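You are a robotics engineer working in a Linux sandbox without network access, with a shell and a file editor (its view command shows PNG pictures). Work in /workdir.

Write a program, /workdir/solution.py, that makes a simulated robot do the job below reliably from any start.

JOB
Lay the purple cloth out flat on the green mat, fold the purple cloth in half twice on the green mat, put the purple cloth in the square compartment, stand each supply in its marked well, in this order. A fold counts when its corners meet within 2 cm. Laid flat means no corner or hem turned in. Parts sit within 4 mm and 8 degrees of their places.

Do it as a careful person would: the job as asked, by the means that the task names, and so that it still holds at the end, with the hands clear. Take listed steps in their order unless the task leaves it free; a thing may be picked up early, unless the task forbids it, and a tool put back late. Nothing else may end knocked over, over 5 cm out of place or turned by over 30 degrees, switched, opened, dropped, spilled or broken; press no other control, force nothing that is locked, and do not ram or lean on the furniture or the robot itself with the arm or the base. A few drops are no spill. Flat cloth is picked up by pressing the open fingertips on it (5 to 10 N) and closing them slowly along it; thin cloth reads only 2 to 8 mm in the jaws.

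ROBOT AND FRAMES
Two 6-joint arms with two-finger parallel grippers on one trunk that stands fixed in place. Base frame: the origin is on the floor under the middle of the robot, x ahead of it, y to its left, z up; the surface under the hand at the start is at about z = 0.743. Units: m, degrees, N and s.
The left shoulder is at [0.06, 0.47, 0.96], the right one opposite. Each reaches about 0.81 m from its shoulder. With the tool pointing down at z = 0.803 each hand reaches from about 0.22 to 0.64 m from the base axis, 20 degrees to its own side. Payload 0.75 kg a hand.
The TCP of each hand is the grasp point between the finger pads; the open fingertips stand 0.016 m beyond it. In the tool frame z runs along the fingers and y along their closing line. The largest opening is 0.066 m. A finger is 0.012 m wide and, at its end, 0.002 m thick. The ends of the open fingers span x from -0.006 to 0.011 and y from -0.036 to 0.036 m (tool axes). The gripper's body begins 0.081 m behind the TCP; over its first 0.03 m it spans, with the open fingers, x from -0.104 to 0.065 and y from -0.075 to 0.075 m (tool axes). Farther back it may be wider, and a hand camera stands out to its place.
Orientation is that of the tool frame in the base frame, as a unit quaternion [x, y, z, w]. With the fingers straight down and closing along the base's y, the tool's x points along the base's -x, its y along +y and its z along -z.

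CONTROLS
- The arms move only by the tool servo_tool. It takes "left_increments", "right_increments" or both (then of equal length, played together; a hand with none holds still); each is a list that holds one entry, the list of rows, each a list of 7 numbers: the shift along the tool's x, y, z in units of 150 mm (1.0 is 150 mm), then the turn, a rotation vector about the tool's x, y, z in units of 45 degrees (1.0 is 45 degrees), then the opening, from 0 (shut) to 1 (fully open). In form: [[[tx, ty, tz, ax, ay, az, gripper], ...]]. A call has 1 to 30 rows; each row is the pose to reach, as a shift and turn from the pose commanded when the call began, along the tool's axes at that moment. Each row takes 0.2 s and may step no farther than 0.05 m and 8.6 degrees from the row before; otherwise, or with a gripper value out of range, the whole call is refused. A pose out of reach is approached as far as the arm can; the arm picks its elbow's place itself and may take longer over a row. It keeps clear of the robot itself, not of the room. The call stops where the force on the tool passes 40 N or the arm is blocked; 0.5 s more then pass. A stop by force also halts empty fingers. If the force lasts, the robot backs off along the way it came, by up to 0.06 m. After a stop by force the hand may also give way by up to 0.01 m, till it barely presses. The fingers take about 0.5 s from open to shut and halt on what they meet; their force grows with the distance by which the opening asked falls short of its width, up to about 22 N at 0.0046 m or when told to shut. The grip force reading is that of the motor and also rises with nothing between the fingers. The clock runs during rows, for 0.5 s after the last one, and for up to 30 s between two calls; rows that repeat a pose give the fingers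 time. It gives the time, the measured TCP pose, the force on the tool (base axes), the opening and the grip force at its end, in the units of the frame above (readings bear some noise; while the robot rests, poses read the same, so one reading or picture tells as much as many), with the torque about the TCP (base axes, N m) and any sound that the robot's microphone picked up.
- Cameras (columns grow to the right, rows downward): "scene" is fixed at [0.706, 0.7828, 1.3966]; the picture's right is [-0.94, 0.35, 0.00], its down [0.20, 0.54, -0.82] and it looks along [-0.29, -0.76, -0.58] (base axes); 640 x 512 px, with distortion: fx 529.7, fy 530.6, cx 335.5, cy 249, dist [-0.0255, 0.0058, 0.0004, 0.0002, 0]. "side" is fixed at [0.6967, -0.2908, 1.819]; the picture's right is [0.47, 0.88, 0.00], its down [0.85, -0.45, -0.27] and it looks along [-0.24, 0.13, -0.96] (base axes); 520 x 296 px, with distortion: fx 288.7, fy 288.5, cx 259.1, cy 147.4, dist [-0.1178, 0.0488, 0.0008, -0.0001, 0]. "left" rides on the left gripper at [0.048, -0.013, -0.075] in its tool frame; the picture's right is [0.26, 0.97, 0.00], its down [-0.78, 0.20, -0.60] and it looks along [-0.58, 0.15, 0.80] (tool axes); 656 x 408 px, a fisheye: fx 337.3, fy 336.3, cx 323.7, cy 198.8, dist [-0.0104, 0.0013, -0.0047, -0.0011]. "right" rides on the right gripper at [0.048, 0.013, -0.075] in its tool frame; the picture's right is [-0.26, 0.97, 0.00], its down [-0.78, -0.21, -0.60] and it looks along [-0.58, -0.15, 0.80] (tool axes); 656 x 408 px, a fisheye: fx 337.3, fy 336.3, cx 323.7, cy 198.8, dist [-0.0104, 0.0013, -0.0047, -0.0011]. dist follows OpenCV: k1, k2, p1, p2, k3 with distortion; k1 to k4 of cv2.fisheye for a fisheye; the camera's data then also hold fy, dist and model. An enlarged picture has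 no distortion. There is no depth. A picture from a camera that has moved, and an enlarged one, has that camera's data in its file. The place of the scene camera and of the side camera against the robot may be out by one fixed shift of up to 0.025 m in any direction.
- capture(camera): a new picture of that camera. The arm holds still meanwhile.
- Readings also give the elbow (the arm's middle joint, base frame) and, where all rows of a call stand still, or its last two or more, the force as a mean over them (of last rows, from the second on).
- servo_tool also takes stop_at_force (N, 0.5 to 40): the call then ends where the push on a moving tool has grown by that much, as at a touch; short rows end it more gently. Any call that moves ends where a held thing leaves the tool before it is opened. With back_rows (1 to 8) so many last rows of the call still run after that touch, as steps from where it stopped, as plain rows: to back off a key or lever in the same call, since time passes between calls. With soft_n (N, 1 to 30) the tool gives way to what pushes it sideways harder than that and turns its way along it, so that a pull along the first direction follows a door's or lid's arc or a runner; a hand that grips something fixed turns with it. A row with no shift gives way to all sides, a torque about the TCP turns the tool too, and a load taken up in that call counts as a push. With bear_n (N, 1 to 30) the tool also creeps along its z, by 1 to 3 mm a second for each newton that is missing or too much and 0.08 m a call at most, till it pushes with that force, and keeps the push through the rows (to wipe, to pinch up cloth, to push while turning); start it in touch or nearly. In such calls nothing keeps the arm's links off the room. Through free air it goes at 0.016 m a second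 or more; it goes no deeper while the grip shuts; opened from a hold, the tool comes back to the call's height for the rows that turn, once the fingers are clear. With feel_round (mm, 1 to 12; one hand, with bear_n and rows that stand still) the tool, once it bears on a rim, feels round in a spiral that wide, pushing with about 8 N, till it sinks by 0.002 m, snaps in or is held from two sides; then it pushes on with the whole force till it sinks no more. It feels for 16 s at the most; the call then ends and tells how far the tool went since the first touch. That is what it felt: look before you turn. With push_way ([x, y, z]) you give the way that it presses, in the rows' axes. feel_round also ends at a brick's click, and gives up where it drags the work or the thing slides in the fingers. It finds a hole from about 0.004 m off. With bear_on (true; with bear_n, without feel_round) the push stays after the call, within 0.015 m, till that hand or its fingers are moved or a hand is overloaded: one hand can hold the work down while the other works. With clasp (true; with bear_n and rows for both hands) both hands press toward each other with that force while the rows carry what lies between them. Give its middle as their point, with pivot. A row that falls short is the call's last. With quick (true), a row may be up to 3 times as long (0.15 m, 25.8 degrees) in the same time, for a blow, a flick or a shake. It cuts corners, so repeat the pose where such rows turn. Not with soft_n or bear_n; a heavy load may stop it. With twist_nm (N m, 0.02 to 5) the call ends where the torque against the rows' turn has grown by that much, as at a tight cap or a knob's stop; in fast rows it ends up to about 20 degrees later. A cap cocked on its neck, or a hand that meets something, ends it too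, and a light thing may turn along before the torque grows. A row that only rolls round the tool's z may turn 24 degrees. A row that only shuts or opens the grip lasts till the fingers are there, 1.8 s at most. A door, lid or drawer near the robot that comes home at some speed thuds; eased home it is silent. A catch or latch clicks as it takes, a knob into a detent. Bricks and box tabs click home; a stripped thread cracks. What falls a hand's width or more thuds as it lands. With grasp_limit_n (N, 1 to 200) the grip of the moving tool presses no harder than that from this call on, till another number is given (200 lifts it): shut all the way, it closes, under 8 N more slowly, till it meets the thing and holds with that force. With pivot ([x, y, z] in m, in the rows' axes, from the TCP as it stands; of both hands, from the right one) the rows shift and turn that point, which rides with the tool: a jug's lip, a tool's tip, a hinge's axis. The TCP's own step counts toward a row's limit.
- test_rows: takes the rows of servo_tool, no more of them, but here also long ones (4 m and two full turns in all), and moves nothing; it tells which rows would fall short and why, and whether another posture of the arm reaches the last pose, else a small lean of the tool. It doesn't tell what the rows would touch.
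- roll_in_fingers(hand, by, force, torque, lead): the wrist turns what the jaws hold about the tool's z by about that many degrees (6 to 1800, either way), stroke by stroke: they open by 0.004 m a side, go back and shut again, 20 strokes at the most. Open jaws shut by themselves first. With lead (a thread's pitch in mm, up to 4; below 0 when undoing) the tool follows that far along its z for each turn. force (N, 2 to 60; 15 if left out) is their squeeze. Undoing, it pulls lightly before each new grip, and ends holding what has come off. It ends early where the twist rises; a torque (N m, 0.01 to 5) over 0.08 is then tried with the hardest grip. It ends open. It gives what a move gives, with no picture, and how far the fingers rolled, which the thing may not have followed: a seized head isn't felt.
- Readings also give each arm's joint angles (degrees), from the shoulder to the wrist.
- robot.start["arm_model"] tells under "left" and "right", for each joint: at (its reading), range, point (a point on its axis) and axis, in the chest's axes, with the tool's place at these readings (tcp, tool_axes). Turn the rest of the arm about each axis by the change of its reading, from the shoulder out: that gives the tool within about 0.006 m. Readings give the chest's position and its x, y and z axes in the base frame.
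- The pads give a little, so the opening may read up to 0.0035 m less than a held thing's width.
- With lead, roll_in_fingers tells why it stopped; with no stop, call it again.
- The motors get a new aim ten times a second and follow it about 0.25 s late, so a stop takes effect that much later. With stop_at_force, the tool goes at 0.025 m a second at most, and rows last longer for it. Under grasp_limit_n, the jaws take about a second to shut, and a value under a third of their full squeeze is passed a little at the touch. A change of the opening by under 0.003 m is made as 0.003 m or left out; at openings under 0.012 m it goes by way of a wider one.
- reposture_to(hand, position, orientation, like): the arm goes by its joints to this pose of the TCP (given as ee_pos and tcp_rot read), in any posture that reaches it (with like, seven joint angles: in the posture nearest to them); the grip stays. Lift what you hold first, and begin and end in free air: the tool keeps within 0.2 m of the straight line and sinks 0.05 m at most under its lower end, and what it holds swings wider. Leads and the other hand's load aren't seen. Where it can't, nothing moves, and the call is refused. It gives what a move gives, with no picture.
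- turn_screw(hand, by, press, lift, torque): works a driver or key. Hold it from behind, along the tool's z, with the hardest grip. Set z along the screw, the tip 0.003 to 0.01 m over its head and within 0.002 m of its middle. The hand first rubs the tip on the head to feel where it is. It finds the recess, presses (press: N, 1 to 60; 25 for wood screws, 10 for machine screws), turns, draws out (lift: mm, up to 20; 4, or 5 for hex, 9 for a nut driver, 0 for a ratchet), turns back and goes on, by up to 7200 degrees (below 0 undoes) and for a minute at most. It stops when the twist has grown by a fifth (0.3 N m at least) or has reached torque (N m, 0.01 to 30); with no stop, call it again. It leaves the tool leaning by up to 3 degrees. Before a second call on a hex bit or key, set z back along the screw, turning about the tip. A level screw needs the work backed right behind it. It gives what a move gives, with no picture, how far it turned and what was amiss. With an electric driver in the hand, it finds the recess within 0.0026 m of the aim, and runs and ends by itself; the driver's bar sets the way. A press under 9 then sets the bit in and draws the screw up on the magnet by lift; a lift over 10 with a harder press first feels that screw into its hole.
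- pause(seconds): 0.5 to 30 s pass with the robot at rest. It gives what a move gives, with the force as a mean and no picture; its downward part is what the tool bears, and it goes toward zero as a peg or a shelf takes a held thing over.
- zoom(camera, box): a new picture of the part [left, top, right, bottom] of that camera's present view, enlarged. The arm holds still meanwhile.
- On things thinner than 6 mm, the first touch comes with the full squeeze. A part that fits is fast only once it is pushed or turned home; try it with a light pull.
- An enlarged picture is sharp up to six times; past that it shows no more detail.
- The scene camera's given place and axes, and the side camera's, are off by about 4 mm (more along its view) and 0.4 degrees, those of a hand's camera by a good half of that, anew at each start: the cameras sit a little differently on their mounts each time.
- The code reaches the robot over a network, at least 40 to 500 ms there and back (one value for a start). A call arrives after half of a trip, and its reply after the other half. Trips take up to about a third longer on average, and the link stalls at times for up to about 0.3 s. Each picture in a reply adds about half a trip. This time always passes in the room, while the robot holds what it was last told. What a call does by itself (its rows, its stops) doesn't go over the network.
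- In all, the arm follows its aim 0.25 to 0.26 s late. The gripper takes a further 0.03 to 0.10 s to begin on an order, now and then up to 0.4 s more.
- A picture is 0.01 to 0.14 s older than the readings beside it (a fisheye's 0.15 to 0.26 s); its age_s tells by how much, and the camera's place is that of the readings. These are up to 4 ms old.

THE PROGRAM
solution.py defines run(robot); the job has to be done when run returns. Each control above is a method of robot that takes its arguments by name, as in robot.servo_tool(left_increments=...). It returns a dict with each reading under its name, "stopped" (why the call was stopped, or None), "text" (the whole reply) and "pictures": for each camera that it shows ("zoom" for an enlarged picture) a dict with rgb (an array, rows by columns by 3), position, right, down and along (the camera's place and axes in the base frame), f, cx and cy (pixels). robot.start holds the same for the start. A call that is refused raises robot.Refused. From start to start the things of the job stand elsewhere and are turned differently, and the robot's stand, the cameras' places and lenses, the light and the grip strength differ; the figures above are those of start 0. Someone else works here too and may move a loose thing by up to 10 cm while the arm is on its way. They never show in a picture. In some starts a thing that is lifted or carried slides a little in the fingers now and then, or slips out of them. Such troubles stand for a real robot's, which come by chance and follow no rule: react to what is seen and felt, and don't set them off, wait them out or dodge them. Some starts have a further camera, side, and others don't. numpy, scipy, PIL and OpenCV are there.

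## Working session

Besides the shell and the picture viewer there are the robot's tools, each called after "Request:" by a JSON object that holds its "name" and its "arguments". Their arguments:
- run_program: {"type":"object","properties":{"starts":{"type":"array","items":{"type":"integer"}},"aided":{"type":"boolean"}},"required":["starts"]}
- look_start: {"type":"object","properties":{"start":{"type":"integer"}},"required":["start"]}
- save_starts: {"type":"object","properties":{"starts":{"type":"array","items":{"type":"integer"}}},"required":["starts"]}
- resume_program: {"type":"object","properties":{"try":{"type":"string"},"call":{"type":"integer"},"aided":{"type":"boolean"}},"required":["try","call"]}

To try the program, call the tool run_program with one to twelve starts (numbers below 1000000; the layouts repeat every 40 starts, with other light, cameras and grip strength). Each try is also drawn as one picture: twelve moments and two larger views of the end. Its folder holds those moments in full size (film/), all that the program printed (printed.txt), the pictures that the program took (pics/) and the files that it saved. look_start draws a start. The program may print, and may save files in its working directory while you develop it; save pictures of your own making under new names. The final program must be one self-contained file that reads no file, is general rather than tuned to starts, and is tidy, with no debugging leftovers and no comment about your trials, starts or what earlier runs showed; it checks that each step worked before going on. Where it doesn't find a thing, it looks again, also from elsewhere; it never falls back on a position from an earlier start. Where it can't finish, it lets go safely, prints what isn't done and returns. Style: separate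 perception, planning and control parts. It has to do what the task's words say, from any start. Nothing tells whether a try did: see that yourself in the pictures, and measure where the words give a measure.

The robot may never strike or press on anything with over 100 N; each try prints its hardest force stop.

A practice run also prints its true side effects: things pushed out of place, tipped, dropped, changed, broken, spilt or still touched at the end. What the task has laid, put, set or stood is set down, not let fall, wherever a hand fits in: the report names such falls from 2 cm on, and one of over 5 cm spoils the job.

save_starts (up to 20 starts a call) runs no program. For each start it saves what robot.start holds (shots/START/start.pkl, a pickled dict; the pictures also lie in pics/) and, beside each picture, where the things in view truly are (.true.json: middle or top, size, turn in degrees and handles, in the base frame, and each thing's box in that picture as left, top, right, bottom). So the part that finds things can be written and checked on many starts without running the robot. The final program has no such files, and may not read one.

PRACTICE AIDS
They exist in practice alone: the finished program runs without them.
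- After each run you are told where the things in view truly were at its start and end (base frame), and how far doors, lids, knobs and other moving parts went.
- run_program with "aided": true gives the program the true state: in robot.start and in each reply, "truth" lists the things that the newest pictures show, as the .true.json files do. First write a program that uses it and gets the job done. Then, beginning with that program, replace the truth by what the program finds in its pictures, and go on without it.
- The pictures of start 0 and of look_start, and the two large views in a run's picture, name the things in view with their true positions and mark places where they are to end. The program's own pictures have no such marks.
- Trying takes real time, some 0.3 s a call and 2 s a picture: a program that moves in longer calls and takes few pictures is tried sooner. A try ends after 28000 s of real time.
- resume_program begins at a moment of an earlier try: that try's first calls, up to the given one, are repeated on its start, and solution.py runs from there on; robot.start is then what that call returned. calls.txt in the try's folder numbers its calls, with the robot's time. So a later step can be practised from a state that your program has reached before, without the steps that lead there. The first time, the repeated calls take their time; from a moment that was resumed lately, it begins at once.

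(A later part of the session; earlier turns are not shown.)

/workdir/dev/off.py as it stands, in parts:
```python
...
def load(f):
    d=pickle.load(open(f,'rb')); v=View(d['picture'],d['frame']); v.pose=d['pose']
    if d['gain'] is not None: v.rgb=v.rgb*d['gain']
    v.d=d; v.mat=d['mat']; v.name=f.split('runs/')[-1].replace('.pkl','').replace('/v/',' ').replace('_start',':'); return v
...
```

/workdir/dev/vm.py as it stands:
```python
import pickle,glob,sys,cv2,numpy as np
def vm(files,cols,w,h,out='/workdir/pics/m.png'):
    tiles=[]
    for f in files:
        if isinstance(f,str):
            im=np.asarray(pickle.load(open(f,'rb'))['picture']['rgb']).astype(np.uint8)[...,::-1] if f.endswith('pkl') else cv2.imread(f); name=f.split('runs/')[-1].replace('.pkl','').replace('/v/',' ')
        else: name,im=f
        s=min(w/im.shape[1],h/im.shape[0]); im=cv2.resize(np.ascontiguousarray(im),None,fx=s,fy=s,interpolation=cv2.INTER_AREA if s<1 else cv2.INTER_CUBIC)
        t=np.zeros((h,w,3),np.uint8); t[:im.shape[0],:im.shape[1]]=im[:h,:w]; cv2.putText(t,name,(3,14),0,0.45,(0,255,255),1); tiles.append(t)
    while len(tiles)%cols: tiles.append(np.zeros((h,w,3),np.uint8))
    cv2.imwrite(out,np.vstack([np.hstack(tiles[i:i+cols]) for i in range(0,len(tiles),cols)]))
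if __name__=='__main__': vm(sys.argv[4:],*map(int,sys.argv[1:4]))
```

```bash
cd /workdir/dev; cat src/77_cloth_steps*; sed -n '/^def hang/,/^def [a-z]*(/p' e24.py | head -60; R=../runs; python3 vm.py 4 400 320 $R/034_start126/d_*hang.png $R/034_start121/d_*_hang.png $R/034_start121/d_*F1s.png $R/034_start137/d_*F1s.png $R/034_start120/d_*F1s.png $R/034_start121/d_*pinchleft.png $R/034_start123/d_*pinchright.png
```

```text
# ======================================================================================
# Control: the cloth's steps of the job
# ======================================================================================


def fetch_heap(rig, mat, bite):
    """Bring the cloth from beside the mat onto it."""
    centre = mat + [0.08, 0.35, 0.0]
    shape = survey(rig, centre, 0.24, ["left"], MAT_Z)
    angles = shape.angles(0.02)
    for index in sorted(shape.tips(), key=lambda k: angles[k] / 2000 + 0.3 * shape.outline[k, 1]
                        - length(shape.outline[k] - shape.centre)):
        nips = single_nip(rig.arms, shape, index, bite, ["left"], TABLE_Z)
        if nips:
            break
    draw(shape, closed(nips), "heap")  #D
    if not pick_up(rig, nips, shape):
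        return False
    rig.go({"left": [rig.arms["left"].reaching(at_height(shape.centre + [0.02, -0.05], MAT_Z + 0.44))]})
    trail(rig, "left", mat)
    return True


def smooth_out(rig, shape, mat):
    """Sweep and drag the open cloth in turn until it lies flat; gives its last silhouette."""
    for count in range(5):
        draw(shape, {}, "smooth%d" % count, [s[0] for s in rough_spots(shape, (0, 1) if count == 0 else ())])  #D
        if count % 2:
            iron(rig, shape, work_centre(mat))
        else:
            sweep(rig, rough_spots(shape, (0, 1) if count == 0 else ()))
        worst, shape = np.max(shape.faults()), survey(rig, mat)
        say("RES   smoothed", count, mm(shape.faults()), mm(shape.sides()), "open", SPY.truth["purple cloth"]["lies_open"], mm(SPY.truth["purple cloth"]["top_z"] - MAT_Z), mm(true_corners()[:, 2] - MAT_Z))  #D
        if is_flat(shape, mat, 0.0005 * count) or (count == 2 and np.max(shape.faults()) > max(worst - 0.002, 0.011)):
            break
    return shape


def lay_flat(rig, mat):
    last_move, last_area, misses = "trail", 0.0, 0
    for count in range(14):
        shape = survey(rig, mat)
        report("RES %d after %s: area %.2f" % (count, last_move, shape.area / CLOTH_SIDE ** 2))  #D
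        if shape.area > 0.8 * CLOTH_SIDE ** 2: say("RES   faults", mm(shape.faults()), mm(shape.sides()))  #D
        if is_open(shape) and not misses:
            shape = smooth_out(rig, shape, mat)
            if is_flat(shape, mat, 0.002):
                draw(shape, {}, "flat")  #D
                return shape
        bite = NIP_BITE + 0.008 * (misses // 2 % 3)
        plans = ((move, spots, double_nip(rig.arms, shape, spots, bite))
                 for move, spots in unfolding_moves(shape, last_move, last_area, bite - 0.004)[misses // 2:])
        move, spots, (nips, yaws) = next((plan for plan in plans if plan[2]), ("trail", None, (None, None)))
        nips = nips or next(filter(None, (single_nip(rig.arms, shape, k, bite) for k in farthest_pair(shape))), None)
        draw(shape, closed(nips), move)  #D
        hold = pick_up(rig, nips, shape)
        if not hold:
            misses += 1
            continue
        last_move, last_area, misses = move, shape.area, 0
        if yaws:
            overhang = abs(max(spots, key=lambda spot: shape.along(*spot)[1])[1])
            spread(rig, hold, yaws, mat, 0.0 if move == "hem" else -0.012 - 0.4 * overhang)
        else:
            trail(rig, *hold, mat)
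    raise Setback("the cloth could not be laid flat")


def first_fold(rig, shape, mat):
    """Fold the near hem over to the far one; gives the new silhouette."""
    way = heading(FIRST_FOLD_BEARING)
    hem = np.array([max(0.425, mat[0] - 0.05), mat[1] + 0.016, MAT_Z]) + way * CLOTH_SIDE / 4
    for _ in range(5):
        corners = shape.quadrangle()
        if corners[:2, 0].min() < NEAREST_NIP:
            iron(rig, shape, np.array([NEAREST_NIP + CLOTH_SIDE / 2 + 0.012, shape.centre[1]]))
        else:
            hold = pick_up(rig, best_pair(rig.arms, [end_options(rig.arms["left"], corners, 0, 1),
                                                     end_options(rig.arms["right"], corners, 1, 0)]), shape)
            if hold:
                fold_over(rig, hold, way, hem, HANDS, 1)
                return survey(rig, mat)
        shape = survey(rig, mat)
    raise Setback("the cloth's hem could not be picked up")


def second_fold(rig, shape, mat):
    """Fold the right end over to the left one; gives the new silhouette."""
    for _ in range(5):
        corners = shape.quadrangle()
        nips = second_fold_nips(rig.arms, corners)
        hold = pick_up(rig, nips, shape)
        if hold and both_layers(rig, hold, nips):
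            way = unit(at_height(corners[0] + corners[3] - corners[1] - corners[2], 0.0))
            end = at_height((corners[0] + corners[3]) / 2, MAT_Z)
            fold_over(rig, hold, way, end - way * (end[1] - mat[1] - 0.005) / way[1], {"right": CORNER_INSET}, 2)
            return survey(rig, mat)
        if hold:
            put_back(rig, hold, nips)
        shape = survey(rig, mat)
    raise Setback("both layers of the cloth could not be picked up")


def stow_cloth(rig, shape, mat):
    """Slide the folded cloth in front of the compartment and draw it in; gives its silhouette there."""
    for _ in range(6):
        compartment = survey_case(rig, mat) @ pose(COMPARTMENT)
        before = np.clip(carry(compartment, [0.0, 0.255, 0.0])[:2], mat[:2] - MAT_HALF + 0.1, mat[:2] + MAT_HALF - 0.1)
        corners = shape.quadrangle()
        swing = turn_between(corners, compartment)
        if abs(swing) > 5 or (np.abs(shape.centre - before) > [0.012, 0.025]).any():
            slide(rig, shape, before, swing)
            stacked(rig, "slid", heading(-90.0))  #D
        else:
            bite = VARIANT["bite"]
            options = end_options(rig.arms["right"], corners, 1, 2, shape.sides()[1] / 2 + VARIANT["aside"], bite=bite, layers=4)
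            hold = pick_up(rig, {"right": options[0][1]}, shape)
            if hold:
                drag_into(rig, hold, compartment, bite - 0.004)
                return survey(rig, compartment[:3, 3], 0.16, ["right"])
        shape = survey(rig, mat)
    raise Setback("the folded cloth could not be picked up")
def hang(rig, mat):
    cs, pairs, run, crease = layout(rig); shape = survey(rig, mat); corners = shape.quadrangle()
    spots = {"left": at_height((corners[0] + corners[1]) / 2, MAT_Z) - crease * 0.014, "right": at_height((corners[2] + corners[3]) / 2, MAT_Z) + crease * 0.018}
    right = nip_options(rig.arms["right"], spots["right"], run, 0.0)[:2]
    nips = next(filter(None, (best_pair(rig.arms, [nip_options(rig.arms["left"], spots["left"], run, 0.0, least_tilt=t)[:2], right]) for t in (0, 20, 26, 32, 38, 42))))
    hold = closed(nips); say("RES hang", [round(tilt_of(t[:3, 2])) for t in hold.values()])
    def pinch(hands):
        part = {h: hold[h] for h in hands}
        travel(rig, [moved(part, UP * 0.09), moved(part, UP * 0.02)], opening=0.064, rest=True)
        touch(rig, part, 8.0); rig.grip(part, np.linspace(0.06, 0.01, 14))
        rig.push({h: [rig.give(h, UP * 8 * ease) for ease in (0.3, 0.6, 1.0)] for h in part}, 0.0)
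        for h in hands: keep(rig.look(h), "pinch" + h)
        say("RES pinch", [round(rig.gap(h) * 1000, 1) for h in hands], mm((true_corners()[pairs["right"] + pairs["left"]] - cs[pairs["right"] + pairs["left"]]) @ np.array([crease, run, UP]).T))
    if VARIANT["mode"] == 1: pinch(HANDS)
    else:
        pinch(["left"]); travel(rig, [{"left": shifted(hold["left"], UP * 0.035)}], pace=0.015); closeup(rig, middle_of(hold), "ridge", 0.1); pinch(["right"])
    travel(rig, [moved(hold, UP * 0.07)], pace=0.02); closeup(rig, middle_of(hold), "h70", 0.12)
    travel(rig, [moved(hold, UP * 0.2 + run * 0.1)], pace=0.025); closeup(rig, middle_of(hold) + UP * 0.1 + run * 0.1, "h200", 0.12)
    say("RES hanging", mm((true_corners()[pairs["right"] + pairs["left"]] - rig.place("right")) @ np.array([crease, run, UP]).T))
    end = moved(hold, -run * 0.12 + UP * 0.012)
    travel(rig, draping(end, -run, 0.145, 0.22), pace=0.03); stacked(rig, "draped", run)
    release(rig, end, dict.fromkeys(HANDS, -run)); stacked(rig, "released", run); park(rig)
def nipped(rig, nips):
```

View /workdir/pics/m.png

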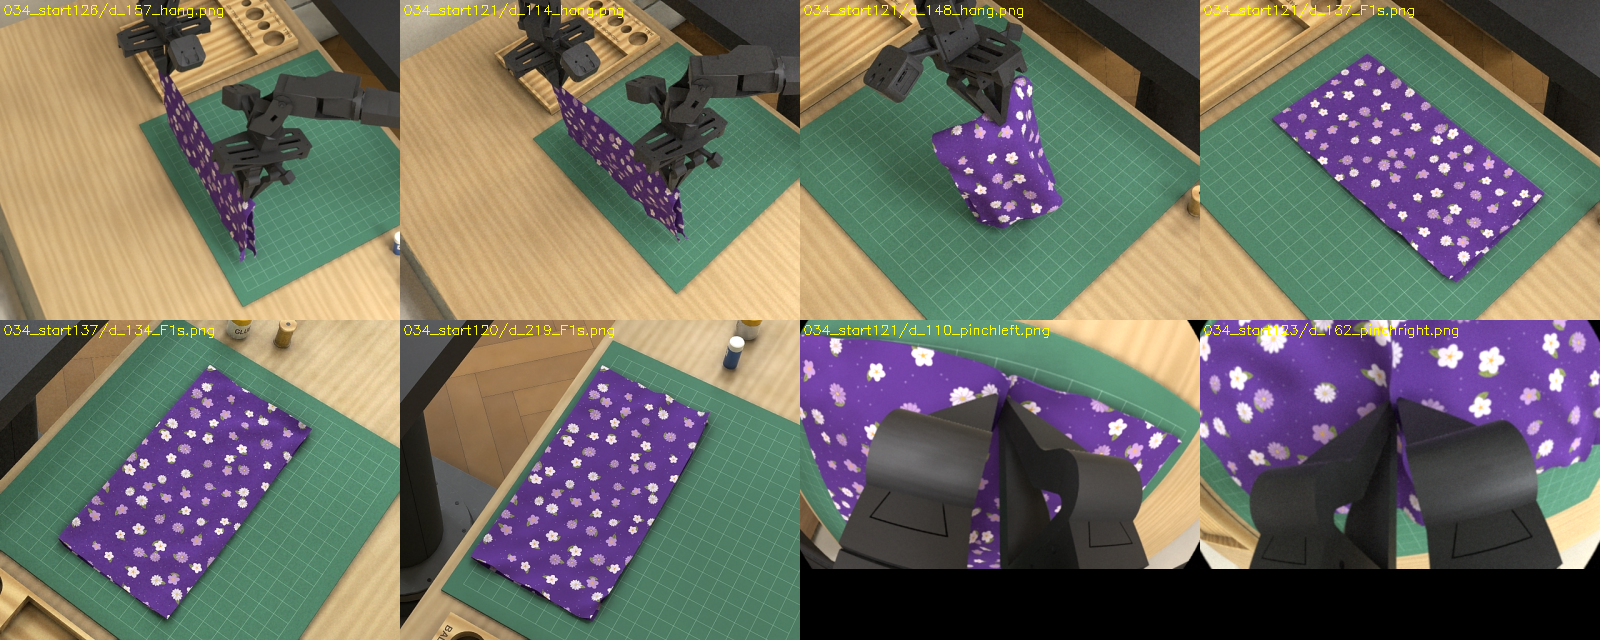

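```bash
cd /workdir/dev; cat harness.py | cut -c1-260; cat lg.sh; sed -n '174,182p' ../runs/034_start126/calls.txt | cut -c1-300; python3 - <<'E'
import pickle
L=pickle.load(open('/workdir/runs/034_start126/log.pkl','rb'))
print(type(L),len(L)); 
for k in (175,176,177,300):
    e=L[k]; print(type(e), [str(x)[:700] for x in (e.values() if isinstance(e,dict) else e)][:4])
E
```

```text
# ---------------- development harness (not part of the final program)
import os, pickle, time, traceback
np.set_printoptions(suppress=True, precision=4, linewidth=200)
_T0 = time.time()
def say(*a):
    with open("log.txt", "a") as f: print("[#%d %.0fs r%.0f]" % (SPY.n, SPY.time, time.time() - _T0), *a, file=f)
class Spy:
    def __init__(self, robot):
        self.robot = robot; self.start = dict(robot.start); self.Refused = robot.Refused; self.n = 0; self.time = 0; self.truth = {}; self.entries = []; self.mat = None
        self.note("start", {}, robot.start)
    def note(self, name, kw, r):
        for t in r.get("truth", []): self.truth[t["name"]] = t
        self.time = r.get("time", self.time)
        self.entries.append((self.n, name, kw, {k: v for k, v in r.items() if k != "pictures"}))
    def __getattr__(self, name):
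        def call(**kw):
            if time.time() - _T0 > globals().get("DEADLINE", 2400): raise TimeoutError("practice time limit")
            r = getattr(self.robot, name)(**kw); self.n += 1; self.note(name, kw, r)
            extra = [l for l in r["text"].split("\n") if l and not l.startswith(("time", "left_", "right_", "chest", "stops so", "taken")) and "joints allow" not in l and " times;" not in l]
            if extra: say("REPLY", name, extra)
            return r
        return call
_develop = Rig.develop
def _keep(self, camera, picture):
    view = _develop(self, camera, picture)
    if not any(picture is p for p in self.robot.start["pictures"].values()):
        os.makedirs("v", exist_ok=True); view.tag = "%03d_%s" % (SPY.n, camera)
        pickle.dump(dict(picture=picture, pose=view.pose, gain=self.gain[camera], truth=dict(SPY.truth), frame=self.frame, mat=getattr(SPY, "mat", None), tips={h: self.tips(h) for h in HANDS}, gap={h: self.gap(h) for h in HANDS}), open("v/%s.pkl" % view.tag, "
    return view
Rig.develop = _keep
def start_number():
    import re; return int(re.findall(r"start(\d+)", os.getcwd())[-1])
def checkpoint(rig, name, **extra):
    d = {k: v for k, v in rig.__dict__.items() if k not in ("robot", "arms", "state")}
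    pickle.dump(dict(rig=d, arms={h: a.__dict__ for h, a in rig.arms.items()}, state={k: v for k, v in rig.state.items() if k != "pictures"}, start=SPY.start, n=SPY.n, mat=SPY.mat, truth=SPY.truth, extra=extra), open("ck_%s.pkl" % name, "wb"))
    say("CHECKPOINT", name)
def restore(path):
    c = pickle.load(open(path, "rb")); SPY.start = c["start"]; SPY.n = c["n"]; SPY.mat = c["mat"]; SPY.truth = {**c["truth"], **SPY.truth}
    rig = Rig(SPY); rig.__dict__.update(c["rig"]); rig.state = c["state"]
    for h in HANDS: rig.arms[h].__dict__.update(c["arms"][h])
    return rig, c["mat"], c["extra"]
def true(points):
    return np.array(points) - np.array(SPY.truth["green mat"]["top"]) + SPY.mat
def true_corners():
    return true(SPY.truth["purple cloth"]["own_corners"])
def report(tag):
    if "purple cloth" in SPY.truth: say(tag, "open", SPY.truth["purple cloth"]["lies_open"], "corners(mm, mat)", ((true_corners() - SPY.mat) * 1000).round().astype(int).tolist())
_main = globals().get("run")
def run(robot):
    global SPY
    SPY = Spy(robot)
    try: (globals().get("experiment") or _main)(SPY)
    except Exception: say(traceback.format_exc()); print(traceback.format_exc().strip().split("\n")[-1][:200])
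    finally: say("END"); pickle.dump(SPY.entries, open("log.pkl", "wb"))
def err(rig, goals):
    return {h[0]: ((rig.place(h) - t[:3, 3]) * 1000).round(1).tolist() for h, t in goals.items()}
_sil = Silhouette.__init__
def _sil_keep(self, views, *a, **k):
    _sil(self, views, *a, **k); self.views = views
Silhouette.__init__ = _sil_keep
def draw(shape, hold, name, marks=()):
    g = Grid(shape.grid.xy.mean((0, 1)), min(0.25, shape.grid.xy.shape[0] * shape.grid.step / 2), 0.001); v = max(shape.views, key=lambda v: -v.pose[2, 2])
    im = np.ascontiguousarray(np.clip(v.from_above(v.rgb, at_height(g.xy, MAT_Z + 0.002)) * 1.2, 0, 255).astype(np.uint8)[..., ::-1])
    P = lambda p: tuple(int(round(x)) for x in g.cell(p))
    if shape.found:
        for p in shape.outline[::2]: cv2.circle(im, P(p), 0, (255, 255, 255))
    for h, t in hold.items(): cv2.line(im, P(t[:3, 3] - t[:3, 1] * 0.016), P(t[:3, 3] + t[:3, 1] * 0.016), (0, 255, 255) if h == "left" else (255, 255, 0), 3)
    for p in marks: cv2.drawMarker(im, P(p), (0, 255, 0), 0, 8)
    if "purple cloth" in SPY.truth:
        for k, c in enumerate(true_corners()): cv2.circle(im, P(c), 4, (0, 0, 255) if k % 2 else (0, 160, 255), 2)
    cv2.imwrite("d_%03d_%s.png" % (SPY.n, name), im)
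def snapshot(rig, mat, name):
    report(name)
    v = rig.look_at("scene", np.vstack([at_height(box_corners(mat, 0.2), MAT_Z), [rig.place(h) for h in HANDS]]))
    cv2.imwrite("d_%03d_%s.png" % (SPY.n, name), np.clip(v.rgb[..., ::-1] * 1.2, 0, 255).astype(np.uint8))
def resume():
    import glob
    for f in sorted(glob.glob("/workdir/runs/*/log.pkl"), reverse=True):
        cks = glob.glob(f[:-7] + "ck_*.pkl")
        if not cks or "start%d/" % start_number() not in f and "start%d_" % start_number() not in f: continue
        for n, _, _, r in pickle.load(open(f, "rb")):
            if "left_ee_pos" in r and abs(r["time"] - SPY.start["time"]) < 2.0 and length(np.array(r["left_ee_pos"]) - SPY.start["left_ee_pos"]) < 0.002:
                say("RESUME", f); now = SPY.start; rig, mat, _ = restore(cks[0]); rig.state = now; SPY.n = 0
                for h in HANDS: rig.opening[h] = float(np.clip(now[h + "_opening"], 0, 0.066)); rig.reposture(h, parking_pose(rig, h))
                checkpoint(rig, "resumed"); return rig, mat
    raise Exception("no checkpoint for %s in %s" % (SPY.start["time"], os.getcwd()))
def keep(view, name):
    cv2.imwrite("d_%03d_%s.png" % (SPY.n, name), np.clip(view.rgb[..., ::-1] * 1.3, 0, 255).astype(np.uint8))
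def closeup(rig, p, name, half=0.05, camera="scene"):
    keep(rig.look_at(camera, np.asarray(p) + np.array(list(itertools.product((-half, half), repeat=3)))), name)
def mm(v): return (np.asarray(v) * 1000).round().astype(int).tolist()
#!/bin/bash
# lg.sh RUN START FROM TO
awk -v a=$3 -v b=$4 '{n=substr($1,3)+0} n>=a && n<=b' /workdir/runs/$1_start$2*/log.txt 2>/dev/null >/dev/null
awk -v a=$3 -v b=$4 '{n=substr($1,3)+0} n>=a && n<=b' $(ls -d /workdir/runs/$1_start$2 /workdir/runs/$1_start$2_* 2>/dev/null | head -1)/log.txt | sed -E 's/ r[0-9]+\]/]/; s/\(the readings are from after the stop\)//; s/; the commanded pose is now the measured one//; s/the force on the tool passed its limit at/F/; s/REPLY servo_tool//; s/corners\(mm, mat\)//' | cut -c1-${5:-170}
174 273.8 s capture
175 275.6 s servo_tool
176 276.4 s servo_tool
177 277.1 s servo_tool
178 277.9 s servo_tool
179 278.6 s servo_tool
180 279.4 s servo_tool
181 280.1 s servo_tool
182 280.9 s servo_tool
<class 'list'> 761
<class 'tuple'> ['175', 'servo_tool', "{'left_increments': [[[0.007789296218032038, -0.022860871325822707, 0.005734396084494664, -0.119349102045698, 0.0031521396456731725, 0.0028711002856571213, 0.18181818181818182], [0.015578592436064539, -0.045721742651643936, 0.011468792168988218, -0.2386982040913963, 0.00630427929134635, 0.00574220057131424, 0.18181818181818182], [0.023367888654096763, -0.0685826139774659, 0.017203188253483253, -0.35804730613709446, 0.009456418937019527, 0.008613300856971363, 0.18181818181818182], [-0.016616851219443212, -0.02049085188680152, -0.1110040683260453, -0.3682161221488516, -0.02094449724674183, -0.0167940592269679, 0.30303030303030304], [-0.016017321626213093, -0.054206716766511676, -0.188520112063", '{\'stopped\': None, \'text\': "time: 275.6\\nleft_ee_pos: [0.3005, 0.1049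, 0.7822]\\nleft_tcp_rot: [0.656, 0.642, 0.28, 0.281]\\nleft_force: [2.0, -4.8, -4.9]\\nleft_ft_torque: [-0.11, 0.1, -0.11]\\nleft_opening: 0.0336\\nleft_grip_force: 0.1\\nleft_joint angles: [75.3, 34.2, 0.0, 114.0, -74.2, 46.8, 45.2]\\nleft_elbow: [0.1149, 0.2589, 1.175]\\nleft hand out of reach, approached as far as the arm can: row 6 (row 6: the arm would meet the robot\'s body; short by 0.013 m and 0.0 degrees)\\nright_ee_pos: [0.3004, -0.189, 0.7759]\\nright_tcp_rot: [-0.629, 0.677, -0.263, 0.276]\\nright_force: [1.3, 3.9, -3.9]\\nright_ft_torque: [0.02, 0.09, 0.06]\\nright_opening: 0.0338\\nright_grip_force: 0.0\\nright_joint angles: ']
<class 'tuple'> ['176', 'servo_tool', "{'left_increments': [[[-0.013719579612489116, 0.010078023487954576, -0.20053049719658675, -0.00609428717149819, -0.010689166561724655, -0.012966723925908029, 0.5151515151515151], [-0.027439159224978048, 0.020156046975910634, -0.4010609943931746, -0.01218857434299647, -0.02137833312344932, -0.025933447851816064, 0.5151515151515151]]], 'right_increments': [[[-0.005992116372598259, 0.014236126020535552, -0.20715645293797214, 0.0044731767538854035, -0.011018186699351869, 0.007884527332600162, 0.5151515151515151], [-0.011984232745196888, 0.028472252041072586, -0.41431290587594427, 0.008946353507770757, -0.022036373398703735, 0.015769054665200306, 0.5151515151515151]]]}", '{\'stopped\': None, \'text\': "time: 276.4\\nleft_ee_pos: [0.3004, 0.1051, 0.7823]\\nleft_tcp_rot: [0.656, 0.642, 0.281, 0.28]\\nleft_force: [2.1, -4.6, -3.9]\\nleft_ft_torque: [-0.06, 0.09, -0.12]\\nleft_opening: 0.0336\\nleft_grip_force: 0.1\\nleft_joint angles: [75.3, 34.2, 0.0, 114.1, -74.2, 46.8, 45.2]\\nleft_elbow: [0.1149, 0.2589, 1.175]\\nleft hand out of reach, approached as far as the arm can: row 1 (row 1: the arm would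 meet the robot\'s body; short by 0.03 m and 1.0 degrees)\\nright_ee_pos: [0.3003, -0.1891, 0.776]\\nright_tcp_rot: [-0.629, 0.677, -0.264, 0.276]\\nright_force: [0.7, 3.6, -4.6]\\nright_ft_torque: [0.06, 0.1, 0.06]\\nright_opening: 0.0338\\nright_grip_force: 0.1\\nright_joint angles: [']
<class 'tuple'> ['177', 'servo_tool', "{'left_increments': [[[-0.013851284649504064, 0.01008558611233464, -0.2000901628221219, -0.006101308002267209, -0.012338776858401531, -0.013688893192962216, 0.5151515151515151], [-0.027702569299008405, 0.0201711722246678, -0.40018032564424344, -0.012202616004534558, -0.024677553716803066, -0.027377786385924432, 0.5151515151515151]]], 'right_increments': [[[-0.006076560128547108, 0.01397489554394597, -0.20671496402210185, 0.0036089512358735564, -0.011812798887558469, 0.008246362936803971, 0.5151515151515151], [-0.012153120257094585, 0.027949791087891196, -0.4134299280442033, 0.007217902471747139, -0.023625597775116938, 0.01649272587360792, 0.5151515151515151]]]}", '{\'stopped\': None, \'text\': "time: 277.1\\nleft_ee_pos: [0.3003, 0.1053, 0.7824]\\nleft_tcp_rot: [0.656, 0.642, 0.281, 0.28]\\nleft_force: [1.6, -4.4, -3.7]\\nleft_ft_torque: [-0.08, 0.11, -0.12]\\nleft_opening: 0.0336\\nleft_grip_force: 0.1\\nleft_joint angles: [75.3, 34.2, 0.0, 114.1, -74.2, 46.8, 45.2]\\nleft_elbow: [0.1149, 0.2589, 1.175]\\nleft hand out of reach, approached as far as the arm can: row 1 (row 1: the arm would meet the robot\'s body; short by 0.03 m and 1.0 degrees)\\nright_ee_pos: [0.3002, -0.1893, 0.776]\\nright_tcp_rot: [-0.629, 0.677, -0.264, 0.276]\\nright_force: [1.6, 3.7, -3.6]\\nright_ft_torque: [0.05, 0.08, 0.05]\\nright_opening: 0.0338\\nright_grip_force: 0.0\\nright_joint angles: ']
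<class 'tuple'> ['300', 'servo_tool', "{'left_increments': [[[-0.013127236016151067, -0.007525922037379118, -0.18053491422214427, -0.003200040418950154, -0.005996859468423564, -0.008000657222756438, 0.5151515151515151], [-0.02625447203230232, -0.015051844074758236, -0.3610698284442874, -0.0064000808379003965, -0.011993718936847128, -0.016001314445512876, 0.5151515151515151]]], 'right_increments': [[[-0.004471748949518295, 0.02337411141351442, -0.1930737567720997, 0.0009483946272975801, -0.006922143271045473, 0.0033493924148307293, 0.5151515151515151], [-0.008943497899036775, 0.046748222827030325, -0.3861475135441987, 0.001896789254595227, -0.013844286542090939, 0.00669878482966146, 0.5151515151515151]]]}", '{\'stopped\': None, \'text\': "time: 369.8\\nleft_ee_pos: [0.2999, 0.1043, 0.7903]\\nleft_tcp_rot: [0.654, 0.643, 0.278, 0.286]\\nleft_force: [0.7, -1.0, -0.5]\\nleft_ft_torque: [-0.01, -0.02, -0.03]\\nleft_opening: 0.0336\\nleft_grip_force: 0.0\\nleft_joint angles: [75.5, 33.0, 0.0, 114.5, -74.1, 47.1, 45.1]\\nleft_elbow: [0.113, 0.2641, 1.179]\\nleft hand out of reach, approached as far as the arm can: row 1 (row 1: the arm would meet the robot\'s body; short by 0.027 m and 0.0 degrees)\\nright_ee_pos: [0.2996, -0.1884, 0.7812]\\nright_tcp_rot: [-0.627, 0.678, -0.262, 0.281]\\nright_force: [-0.1, 0.5, 0.1]\\nright_ft_torque: [0.01, 0.04, -0.01]\\nright_opening: 0.0338\\nright_grip_force: 0.1\\nright_joint angl']
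```

```bash
cd /workdir/dev; for s in 034_start130 034_start132 034_start133 033_start50 033_start98 032_start45 032_start54; do echo == $s; grep -E "RES ([0-9]+ after|  smoothed|SETBACK|DISAG)" ../runs/$s/log.txt | sed -e 's/RES //; s/, /,/g' | cut -c1-95 | head -32; done
```

```text
== 034_start130
[#37 70s r372] 0 after trail: area 0.49 open 0.49 corners(mm,mat) [[-179,-62,2],[-31,78,1],[212
[#55 108s r526] 1 after skew: area 0.57 open 0.55 corners(mm,mat) [[-104,-238,-1],[59,-27,1],[-
[#75 143s r629] 2 after skew: area 0.57 open 0.56 corners(mm,mat) [[-86,-238,-1],[76,-27,2],[-1
[#83 159s r680] SETBACK an arm met an obstacle ['lay_flat','pick_up','nip_edge','stroke','work'
[#89 172s r721] 0 after trail: area 0.57 open 0.55 corners(mm,mat) [[-69,-236,0],[80,-20,1],[-1
[#106 209s r825] 1 after hem: area 0.98 open 0.94 corners(mm,mat) [[198,-133,1],[129,175,2],[-1
[#128 263s r949]   smoothed 0 [[2,3,9,28],[2,3,9,5]] [320,337,335,320] open 0.94 14 [2,2,6,1]
[#137 282s r993]   smoothed 1 [[7,2,6,24],[2,2,5,8]] [333,337,328,331] open 0.96 14 [2,2,1,1]
[#162 346s r1138]   smoothed 2 [[13,3,8,26],[3,2,7,8]] [332,338,332,321] open 0.95 13 [2,3,3,1]
[#200 416s r1246] 2 after hem: area 1.00 open 0.95 corners(mm,mat) [[161,-113,3],[135,193,3],[-
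[#223 456s r1341] 3 after hem: area 0.99 open 0.94 corners(mm,mat) [[169,-105,4],[135,193,3],[-
[#244 496s r1467] 4 after hem: area 1.01 open 0.96 corners(mm,mat) [[-174,-144,16],[-147,158,7]
[#273 564s r1608]   smoothed 0 [[7,5,2,5],[4,2,2,8]] [330,340,328,319] open 0.96 22 [7,22,12,1]
[#282 582s r1648]   smoothed 1 [[10,3,2,5],[3,2,2,5]] [334,337,329,330] open 0.98 22 [7,22,12,1
[#290 601s r1682]   smoothed 2 [[7,2,2,6],[2,2,2,6]] [336,335,330,332] open 0.99 23 [7,23,12,1]
== 034_start132
[#36 61s r372] 0 after trail: area 0.40 open 0.4 corners(mm,mat) [[-162,16,1],[-13,1,8],[213,20
[#57 93s r495] 1 after trail: area 0.41 open 0.4 corners(mm,mat) [[-163,18,1],[-15,-4,2],[219,1
[#72 124s r588] 2 after trail: area 0.44 open 0.43 corners(mm,mat) [[-169,12,2],[8,-2,2],[212,2
[#93 162s r745] 3 after skew: area 0.41 open 0.4 corners(mm,mat) [[-152,-225,1],[-16,-83,4],[-1
[#113 202s r880] 4 after hem: area 0.95 open 0.91 corners(mm,mat) [[205,-92,1],[83,187,1],[-162
[#137 252s r987]   smoothed 0 [[6,1,8,26],[2,2,7,4]] [313,341,329,309] open 0.92 20 [1,1,16,2]
[#147 270s r1036]   smoothed 1 [[2,1,3,26],[2,4,8,3]] [330,331,335,336] open 0.98 15 [1,1,15,2]
[#161 300s r1108]   smoothed 2 [[2,1,3,20],[2,4,3,3]] [329,333,334,330] open 0.97 16 [1,1,16,2]
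[#168 314s r1138]   smoothed 3 [[1,1,3,20],[2,3,2,2]] [333,334,330,334] open 0.96 13 [1,1,13,2]
[#174 326s r1169]   smoothed 4 [[1,1,3,19],[2,3,2,3]] [331,336,333,329] open 0.96 13 [1,1,13,2]
[#196 362s r1252] 5 after hem: area 1.01 open 0.98 corners(mm,mat) [[180,-154,1],[148,157,1],[-
[#217 399s r1369] 6 after hem: area 1.02 open 0.98 corners(mm,mat) [[-155,-142,3],[-166,163,19]
[#232 434s r1433]   smoothed 0 [[1,5,10,1],[2,3,3,2]] [336,336,334,331] open 0.99 15 [3,14,-2,1
[#242 452s r1477]   smoothed 1 [[2,5,9,3],[2,2,2,2]] [335,338,337,334] open 1.0 15 [3,14,1,15]
[#250 467s r1508]   smoothed 2 [[0,5,9,4],[2,2,3,2]] [336,336,335,335] open 1.0 15 [3,14,1,15]
[#259 484s r1539]   smoothed 3 [[2,5,8,1],[2,2,2,2]] [335,333,333,335] open 0.99 15 [3,14,1,15]
== 034_start133
[#37 58s r374] 0 after trail: area 0.37 open 0.38 corners(mm,mat) [[-134,-134,5],[-93,6,19],[12
[#59 104s r570] 1 after hem: area 0.78 open 0.75 corners(mm,mat) [[86,-151,1],[80,184,1],[-224,
[#80 140s r708] 2 after hem: area 0.46 open 0.45 corners(mm,mat) [[93,121,6],[-174,171,16],[108
[#94 170s r798] 3 after trail: area 0.33 open 0.32 corners(mm,mat) [[-90,12,28],[110,211,1],[-1
[#114 204s r926] 4 after hem: area 0.98 open 0.93 corners(mm,mat) [[119,160,4],[-191,191,1],[-1
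[#142 268s r1074]   smoothed 0 [[6,1,12,32],[3,4,15,8]] [335,321,326,332] open 0.94 14 [7,1,5,1
[#151 284s r1116]   smoothed 1 [[5,1,14,21],[2,2,7,3]] [338,333,328,325] open 0.96 12 [5,1,5,1]
[#159 299s r1157]   smoothed 2 [[6,1,14,23],[3,3,10,5]] [339,327,324,327] open 0.94 12 [5,1,5,1
[#181 336s r1271] 5 after hem: area 0.52 open 0.5 corners(mm,mat) [[96,-220,5],[128,-104,1],[28
[#195 365s r1371] 6 after trail: area 0.41 open 0.4 corners(mm,mat) [[-139,-60,8],[-116,109,1],
[#215 400s r1498] 7 after hem: area 0.99 open 0.95 corners(mm,mat) [[100,147,4],[-193,173,1],[-
[#230 433s r1564]   smoothed 0 [[17,2,17,24],[4,2,10,6]] [342,309,324,331] open 0.93 14 [6,1,-2
[#238 448s r1600]   smoothed 1 [[15,5,16,21],[5,2,7,3]] [338,326,330,331] open 0.95 15 [7,1,12,
[#254 482s r1660]   smoothed 2 [[15,6,17,20],[5,2,7,4]] [340,325,325,328] open 0.95 15 [4,1,12,
== 033_start50
[#38 52s r204] 0 after trail: area 0.35 open 0.34 corners(mm,mat) [[-156,47,1],[-68,86,5],[198,
[#55 83s r402] 1 after skew: area 0.75 open 0.73 corners(mm,mat) [[-1,-243,-2],[-9,-112,3],[-14
[#75 109s r521] 2 after skew: area 0.76 open 0.73 corners(mm,mat) [[0,-243,-2],[-2,-109,3],[-11
[#94 134s r620] 3 after skew: area 0.76 open 0.73 corners(mm,mat) [[-1,-243,-2],[20,-102,3],[-8
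[#110 162s r767] 4 after hem: area 0.77 open 0.73 corners(mm,mat) [[183,-50,2],[37,87,1],[-187,
[#131 195s r900] 5 after hem: area 0.91 open 0.87 corners(mm,mat) [[201,-97,2],[59,163,1],[-168
[#158 248s r1118]   smoothed 0 [[3,7,14,27],[5,2,10,13]] [342,349,291,293] open 0.87 15 [2,1,1,
[#167 262s r1177]   smoothed 1 [[5,4,4,37],[2,2,16,12]] [332,337,336,327] open 0.96 14 [2,1,3,2
[#185 300s r1306]   smoothed 2 [[6,4,3,33],[5,2,14,8]] [333,338,337,328] open 0.96 14 [2,1,3,2]
[#195 313s r1345]   smoothed 3 [[4,3,4,27],[2,2,11,7]] [336,339,333,325] open 0.98 15 [2,1,7,2]
[#211 350s r1431]   smoothed 4 [[3,2,4,33],[2,2,15,6]] [335,339,334,326] open 0.97 14 [2,1,5,2]
[#234 384s r1574] 6 after hem: area 0.68 open 0.66 corners(mm,mat) [[-1,-23,5],[-103,160,12],[1
== 033_start98
[#37 61s r226] 0 after trail: area 0.51 open 0.49 corners(mm,mat) [[-104,-29,1],[-29,44,3],[234
[#58 101s r460] 1 after hem: area 1.03 open 0.98 corners(mm,mat) [[161,-191,1],[192,139,9],[-13
[#67 121s r521]   smoothed 0 [[0,12,4,4],[3,2,3,2]] [332,333,336,333] open 0.98 9 [1,9,1,1]
[#76 138s r568]   smoothed 1 [[1,13,6,3],[3,2,3,2]] [332,337,336,333] open 1.0 9 [1,9,1,1]
[#83 154s r609]   smoothed 2 [[0,11,4,4],[3,2,3,2]] [334,336,336,333] open 0.98 9 [1,9,1,1]
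[#90 168s r652]   smoothed 3 [[1,10,6,4],[2,2,3,2]] [334,335,336,335] open 0.99 9 [1,9,1,1]
[#101 189s r708]   smoothed 4 [[0,11,6,4],[2,2,3,2]] [333,336,337,335] open 0.99 9 [1,9,1,1]
[#121 225s r849] 2 after hem: area 1.00 open 0.96 corners(mm,mat) [[-157,-136,15],[-153,167,3],
[#142 276s r991]   smoothed 0 [[2,15,8,0],[3,2,3,2]] [329,327,331,334] open 0.96 16 [7,1,6,16]
[#151 293s r1054]   smoothed 1 [[4,16,9,1],[5,2,3,2]] [330,331,336,337] open 0.98 16 [7,1,5,16]
[#172 340s r1220]   smoothed 2 [[2,14,9,1],[2,2,3,2]] [322,322,333,335] open 0.94 16 [7,1,5,16]
[#192 377s r1358] 3 after hem: area 1.03 open 0.97 corners(mm,mat) [[170,-132,6],[192,179,9],[-
[#209 413s r1452]   smoothed 0 [[3,4,20,5],[2,5,5,2]] [340,332,330,336] open 0.97 14 [5,9,2,1]
[#219 430s r1500]   smoothed 1 [[2,4,22,4],[3,5,6,2]] [339,334,332,339] open 0.99 13 [5,9,3,1]
[#234 462s r1571]   smoothed 2 [[2,4,26,4],[2,7,6,2]] [339,332,330,338] open 0.98 18 [8,9,3,1]
[#251 496s r1680] 4 after hem: area 1.03 open 0.98 corners(mm,mat) [[168,-127,5],[184,185,9],[-
[#265 529s r1745]   smoothed 0 [[3,2,19,5],[3,4,5,2]] [339,331,331,335] open 0.98 14 [6,9,1,1]
== 032_start45
[#40 53s r191] 0 after trail: area 0.41 open 0.4 corners(mm,mat) [[-126,-76,7],[-11,27,1],[209,
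[#61 86s r309] 1 after skew: area 0.53 open 0.52 corners(mm,mat) [[-147,-223,1],[87,-54,5],[-92
[#81 120s r422] 2 after hem: area 0.91 open 0.86 corners(mm,mat) [[154,-131,1],[87,174,1],[-138
[#102 160s r521]   smoothed 0 [[1,6,8,28],[6,3,9,6]] [318,314,338,295] open 0.87 36 [1,1,32,2]
[#111 174s r561]   smoothed 1 [[10,5,6,26],[14,2,7,6]] [330,311,337,310] open 0.91 26 [1,1,4,3]
[#140 231s r691]   smoothed 2 [[13,3,6,25],[20,2,7,5]] [335,307,335,304] open 0.9 25 [1,1,1,3]
[#160 262s r786] 3 after hem: area 1.03 open 0.98 corners(mm,mat) [[-123,-143,2],[-122,164,7],[
[#177 290s r853]   smoothed 0 [[9,3,5,7],[2,2,2,3]] [333,338,337,325] open 0.98 20 [1,20,12,-1]
[#186 304s r880]   smoothed 1 [[12,3,2,5],[2,3,3,3]] [334,337,335,333] open 0.97 20 [1,20,12,1]
[#194 317s r905]   smoothed 2 [[9,3,2,4],[2,2,2,2]] [335,337,337,335] open 1.0 19 [1,19,12,1]
[#203 330s r936]   smoothed 3 [[9,3,3,5],[2,2,2,2]] [334,338,339,336] open 1.0 19 [1,19,12,1]
[#210 341s r963]   smoothed 4 [[7,4,3,5],[2,2,2,2]] [334,337,339,336] open 1.0 19 [1,19,12,1]
[#228 364s r1014] 4 after hem: area 1.03 open 0.98 corners(mm,mat) [[-131,-140,1],[-113,191,19]
[#253 399s r1101] 5 after hem: area 1.04 open 0.99 corners(mm,mat) [[141,-176,1],[154,147,1],[-
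[#263 420s r1141]   smoothed 0 [[2,3,5,15],[5,2,2,3]] [332,328,337,337] open 0.98 12 [1,1,1,12]
[#272 433s r1166]   smoothed 1 [[1,8,4,15],[2,2,2,2]] [332,338,339,335] open 0.98 12 [1,1,1,12]
[#282 448s r1191]   smoothed 2 [[1,3,4,15],[2,2,2,2]] [333,338,338,333] open 0.98 9 [1,1,1,9]
[#302 473s r1238] 6 after hem: area 1.04 open 0.99 corners(mm,mat) [[186,-148,1],[170,169,1],[-
[#322 498s r1289] 7 after hem: area 1.05 open 0.99 corners(mm,mat) [[195,-147,1],[181,170,1],[-
[#341 528s r1380] 8 after hem: area 1.03 open 0.98 corners(mm,mat) [[-149,-141,14],[-147,169,15
[#351 543s r1414]   smoothed 0 [[10,6,3,1],[4,2,3,2]] [335,333,337,335] open 0.99 14 [12,14,11,
[#361 558s r1441]   smoothed 1 [[11,6,4,2],[5,2,3,2]] [333,334,340,334] open 0.98 14 [12,14,12,
[#370 572s r1461]   smoothed 2 [[9,6,4,2],[4,2,2,3]] [335,332,339,335] open 1.0 13 [12,13,12,1]
== 032_start54
[#39 69s r238] 0 after trail: area 0.29 open 0.29 corners(mm,mat) [[3,-83,2],[-39,52,1],[215,22
[#57 100s r336] 1 after trail: area 0.30 open 0.3 corners(mm,mat) [[2,-82,1],[-29,65,1],[225,22
[#74 135s r460] 2 after skew: area 0.21 open 0.22 corners(mm,mat) [[-157,-188,26],[-77,-102,1],
[#91 171s r699] 3 after hem: area 0.28 open 0.29 corners(mm,mat) [[-160,-243,9],[-71,-108,11],[
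[#108 206s r827] 4 after skew: area 0.52 open 0.5 corners(mm,mat) [[-139,-243,4],[56,-41,11],[-
[#126 243s r980] 5 after hem: area 0.96 open 0.92 corners(mm,mat) [[166,-152,1],[122,180,9],[-1
[#147 294s r1084]   smoothed 0 [[0,21,6,6],[3,2,3,2]] [329,334,336,327] open 0.97 11 [1,7,0,1]
[#156 311s r1120]   smoothed 1 [[1,20,5,5],[3,2,3,2]] [332,333,337,332] open 0.97 12 [1,8,3,1]
[#163 329s r1147]   smoothed 2 [[2,20,4,4],[3,2,3,2]] [332,335,335,334] open 0.99 11 [1,8,3,1]
[#188 373s r1251] 6 after hem: area 1.02 open 0.98 corners(mm,mat) [[-140,-141,3],[-160,190,5],
[#203 410s r1314]   smoothed 0 [[1,2,17,2],[3,2,2,2]] [335,330,336,335] open 0.98 25 [3,4,7,25]
[#212 428s r1361]   smoothed 1 [[1,3,18,2],[2,2,3,2]] [334,331,337,335] open 0.98 25 [3,4,8,25]
[#221 446s r1395]   smoothed 2 [[1,4,10,2],[2,2,3,2]] [335,329,336,336] open 0.98 21 [3,4,8,21]
[#231 464s r1437]   smoothed 3 [[1,2,11,2],[2,2,3,2]] [336,332,333,335] open 1.0 22 [2,4,8,22]
[#239 480s r1466]   smoothed 4 [[1,2,11,3],[2,2,3,2]] [335,331,335,336] open 0.99 21 [2,4,8,21]
[#256 509s r1531] 7 after hem: area 1.02 open 0.98 corners(mm,mat) [[-152,-141,2],[-144,194,4],
[#274 541s r1615] 8 after hem: area 1.03 open 0.98 corners(mm,mat) [[-149,-138,3],[-137,197,4],
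[#342 642s r1816] 9 after hem: area 1.03 open 0.99 corners(mm,mat) [[-136,-152,3],[-136,185,4],
[#358 676s r1933] 10 after hem: area 0.91 open 0.87 corners(mm,mat) [[139,-159,1],[134,178,1],[
[#368 698s r2003]   smoothed 0 [[2,6,3,0],[3,3,2,2]] [335,287,337,289] open 0.86 16 [1,1,10,15]
[#378 717s r2043]   smoothed 1 [[2,3,3,1],[3,2,2,2]] [333,289,337,295] open 0.87 16 [1,1,10,14]
[#397 758s r2134]   smoothed 2 [[3,5,3,3],[3,3,2,2]] [334,286,332,290] open 0.84 20 [1,1,10,20]
[#404 773s r2162]   smoothed 3 [[1,3,3,2],[3,2,2,2]] [337,291,335,293] open 0.87 11 [1,1,10,7]
[#419 808s r2231]   smoothed 4 [[1,5,3,3],[3,3,3,2]] [337,287,330,293] open 0.86 12 [1,1,9,10]
```

```bash
cd /workdir/dev; cat off.py | cut -c1-220; cat src/30_cloth_view*
```

```text
"""Offline helpers."""
import pickle,glob,sys,cv2,numpy as np
from lib import *
from vm import vm
np.set_printoptions(suppress=True,precision=4,linewidth=200)
def load(f):
    d=pickle.load(open(f,'rb')); v=View(d['picture'],d['frame']); v.pose=d['pose']
    if d['gain'] is not None: v.rgb=v.rgb*d['gain']
    v.d=d; v.mat=d['mat']; v.name=f.split('runs/')[-1].replace('.pkl','').replace('/v/',' ').replace('_start',':'); return v
def tru(v,p): return np.array(p)-np.array(v.d['truth']['green mat']['top'])+v.mat
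def corners(v): return tru(v,v.d['truth']['purple cloth']['own_corners'])
def bgr(im): return np.ascontiguousarray(np.clip(im,0,255).astype(np.uint8)[...,::-1])
def above(v,g,z=MAT_Z): return bgr(v.from_above(v.rgb,at_height(g.xy,z)))
def files(p): return sorted(glob.glob('/workdir/runs/'+p))
# ======================================================================================
# Perception: the cloth
# ======================================================================================

CLOTH_SIDE = 0.33
OUTLINE_STEP = 0.002


def cloth_masks(view):
    """Where a picture shows the cloth, and where a dark part of the robot hides the table."""
    red, blue, bright = view.tints()
    purple = morph((blue > 0.28) & (red > -0.05) & (red < blue + 0.1), cv2.MORPH_OPEN, 1)
    petal = (bright > 95) & (blue > -0.08) & (red > -0.15) & (red < 0.45)
    leaf = (red < 0.02) & (blue < red - 0.25)
    grain = (view.eye[2] - MAT_Z) / view.focal[0]
    cloth = purple | (petal & (ndimage.distance_transform_edt(~purple) * grain < 0.010))
    cloth = morph(cloth | (leaf & morph(cloth, cv2.MORPH_CLOSE, min(0.008 / grain, 20))), cv2.MORPH_CLOSE, 2)
    red, blue, bright = view.tints(1.5)
    dark = ~cloth & (red > -0.15) & (bright < np.where(blue > -0.22, 110, 55))
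    return cloth, morph(morph(dark, cv2.MORPH_OPEN, 3), cv2.MORPH_DILATE, 4)


def evenly_spaced(loop, step):
    closed = np.vstack([loop, loop[:1]])
    run = np.append(0.0, np.cumsum(length(np.diff(closed, axis=0))))
    marks = np.arange(0.0, run[-1], step)
    return np.column_stack([np.interp(marks, run, closed[:, k]) for k in (0, 1)])


class Silhouette:
    """The cloth's shape from above, each part taken from the steepest view that shows it."""

    def __init__(self, views, centre, half=0.32, z=MAT_Z + 0.002):
        self.grid = Grid(centre, half, 0.001)
        points = at_height(self.grid.xy, z)
        vote = np.zeros(points.shape[:2])
        for view in views:
            cloth, hidden = cloth_masks(view)
            says = view.from_above(np.where(hidden, 0.0, 2.0 * cloth - 1), points)
            vote += says * unit(view.eye - points)[..., 2] ** 6
        self.known = vote != 0
        loops = outlines(morph(morph(vote > 0, cv2.MORPH_CLOSE, 4), cv2.MORPH_OPEN, 1))
        self.mask = np.zeros(vote.shape, np.uint8)
        cv2.fillPoly(self.mask, [loop.astype(np.int32) for loop in loops[:1]], 1)
        self.area = self.mask.sum() * self.grid.step ** 2
        self.found = self.area > 0.002
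        if self.found:
            self.centre = self.grid.xy[self.mask > 0].mean(0)
            loop = ndimage.gaussian_filter1d(self.grid.place(loops[0][::-1]), 1.0, axis=0, mode="wrap")
            self.outline = evenly_spaced(loop, OUTLINE_STEP)
            self.depths = (ndimage.distance_transform_edt(self.mask)
                           - ndimage.distance_transform_edt(1 - self.mask)) * self.grid.step

    def depth(self, xy):
        """How far inside the outline the points lie."""
        return sample(self.depths, self.grid.cell(np.atleast_2d(xy)))

    def entry(self, xy, inward):
        """Where a line through the point enters the cloth."""
        line = xy + np.arange(-0.04, 0.16, 0.001)[:, None] * inward
        return line[(self.depth(line) > 0).argmax()]

    def along(self, index, distance=0.0):
        """The outline's point at that distance anticlockwise from the given one."""
        return self.outline[(index + int(round(distance / OUTLINE_STEP))) % len(self.outline)]

    def angles(self, scale):
        """The inner angle at each point of the outline, in degrees."""
        every = np.arange(len(self.outline))
        ahead, behind = (self.along(every, d) - self.outline for d in (scale, -scale))
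        return np.degrees(np.arctan2((across(ahead) * behind).sum(1), (ahead * behind).sum(1))) % 360

    def tips(self):
        """Indices of the outline's pointed places."""
        angles = (self.angles(0.016) + self.angles(0.036)) / 2
        return np.flatnonzero((angles == ndimage.minimum_filter1d(angles, 21, mode="wrap")) & (angles < 150))

    def stretch(self, first, last):
        """The outline from one index anticlockwise to another."""
        return self.along(first + np.arange((last - first) % len(self.outline) + 1))

    def quadrangle(self):
        """The corners of four straight edges fitted to the outline: near left, near right, far right, far left."""
        corners = cv2.boxPoints(cv2.minAreaRect((self.outline * 1000).astype(np.float32))).astype(float) / 1000
        for _ in range(2):
            inward = across(unit(np.roll(corners, -1, 0) - corners))
            nearest = ((self.outline[:, None] - corners) * inward).sum(-1).argmin(1)
            if np.bincount(nearest, minlength=4).min() < 8:
                break
            lines = np.array([cv2.fitLine(self.outline[nearest == k] * 1000, cv2.DIST_HUBER, 1.0, 0.01, 0.001)[:, 0]
                              for k in range(4)], float)
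            normals = across(lines[:, :2])
            if np.abs((normals * inward).sum(1)).min() < 0.95:
                break
            offsets = (normals * lines[:, 2:]).sum(1) / 1000
            corners = np.array([np.linalg.solve(normals[[k - 1, k]], offsets[[k - 1, k]]) for k in range(4)])
        return np.roll(corners, -int(unit(np.roll(corners, -1, 0) - corners)[:, 1].argmin()), 0)

    def sides(self):
        corners = self.quadrangle()
        return length(np.roll(corners, -1, 0) - corners)

    def faults(self):
        """For each corner of the quadrangle and each edge after it: how far the outline strays from it."""
        corners = self.quadrangle()
        edges = [np.abs(self.depth(np.linspace(corners[k], corners[(k + 1) % 4], 40)[4:-4])).max() for k in range(4)]
        return length(self.outline[:, None] - corners).min(0), np.array(edges)

    def agrees_with(self, view, point):
        """Whether a hand's picture shows the cloth round the point where this silhouette has it."""
        places = Grid(point, 0.07, 0.003).xy.reshape(-1, 2)
        pixels = view.project(at_height(places, point[2] + 0.003))
        cloth, hidden = (sample(mask, pixels) > 0.5 for mask in cloth_masks(view))
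        depth = self.depth(places)
        telling = view.shows(pixels) & ~hidden & (np.abs(depth) > 0.012)
        return (cloth != (depth > 0))[telling].sum() <= 0.2 * telling.sum()


def edge_offset(view, point, inward, reach=0.03):
    """How far from the point, along `inward`, a hand's picture has the cloth's edge; or None."""
    cloth, hidden = cloth_masks(view)
    steps, found = np.arange(-reach, reach, 0.0005), []
    for aside in np.linspace(-0.006, 0.006, 5):
        pixels = view.project(point + aside * np.cross(inward, UP) + steps[:, None] * inward)
        first = (sample(cloth, pixels, 0.0) > 0.5).argmax()
        if first > 3 and sample(hidden, pixels[first - 3:first], 1.0).max() < 0.5:
            found.append(steps[first])
    return np.median(found) if found else None


def corner_near(view, point, outward, reach):
    """The cloth's corner within reach of the point that juts out most along `outward`, from a hand's picture; or None."""
    cloth, hidden = cloth_masks(view)
    pixels = np.vstack([np.zeros((0, 2))] + [loop for loop in outlines(cloth) if len(loop) > 60])
    offsets = view.on_plane(pixels, point[2]) - point
    near = length(offsets) < reach
    if not near.any():
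        return None
    best = np.where(near, offsets @ outward, -1.0).argmax()
    clear = view.shows(pixels[best], 4) and sample(morph(hidden, cv2.MORPH_DILATE, 3), pixels[[best]])[0] < 0.5
    return point + offsets[best] if clear and length(offsets[best]) < reach - 0.003 else None
```

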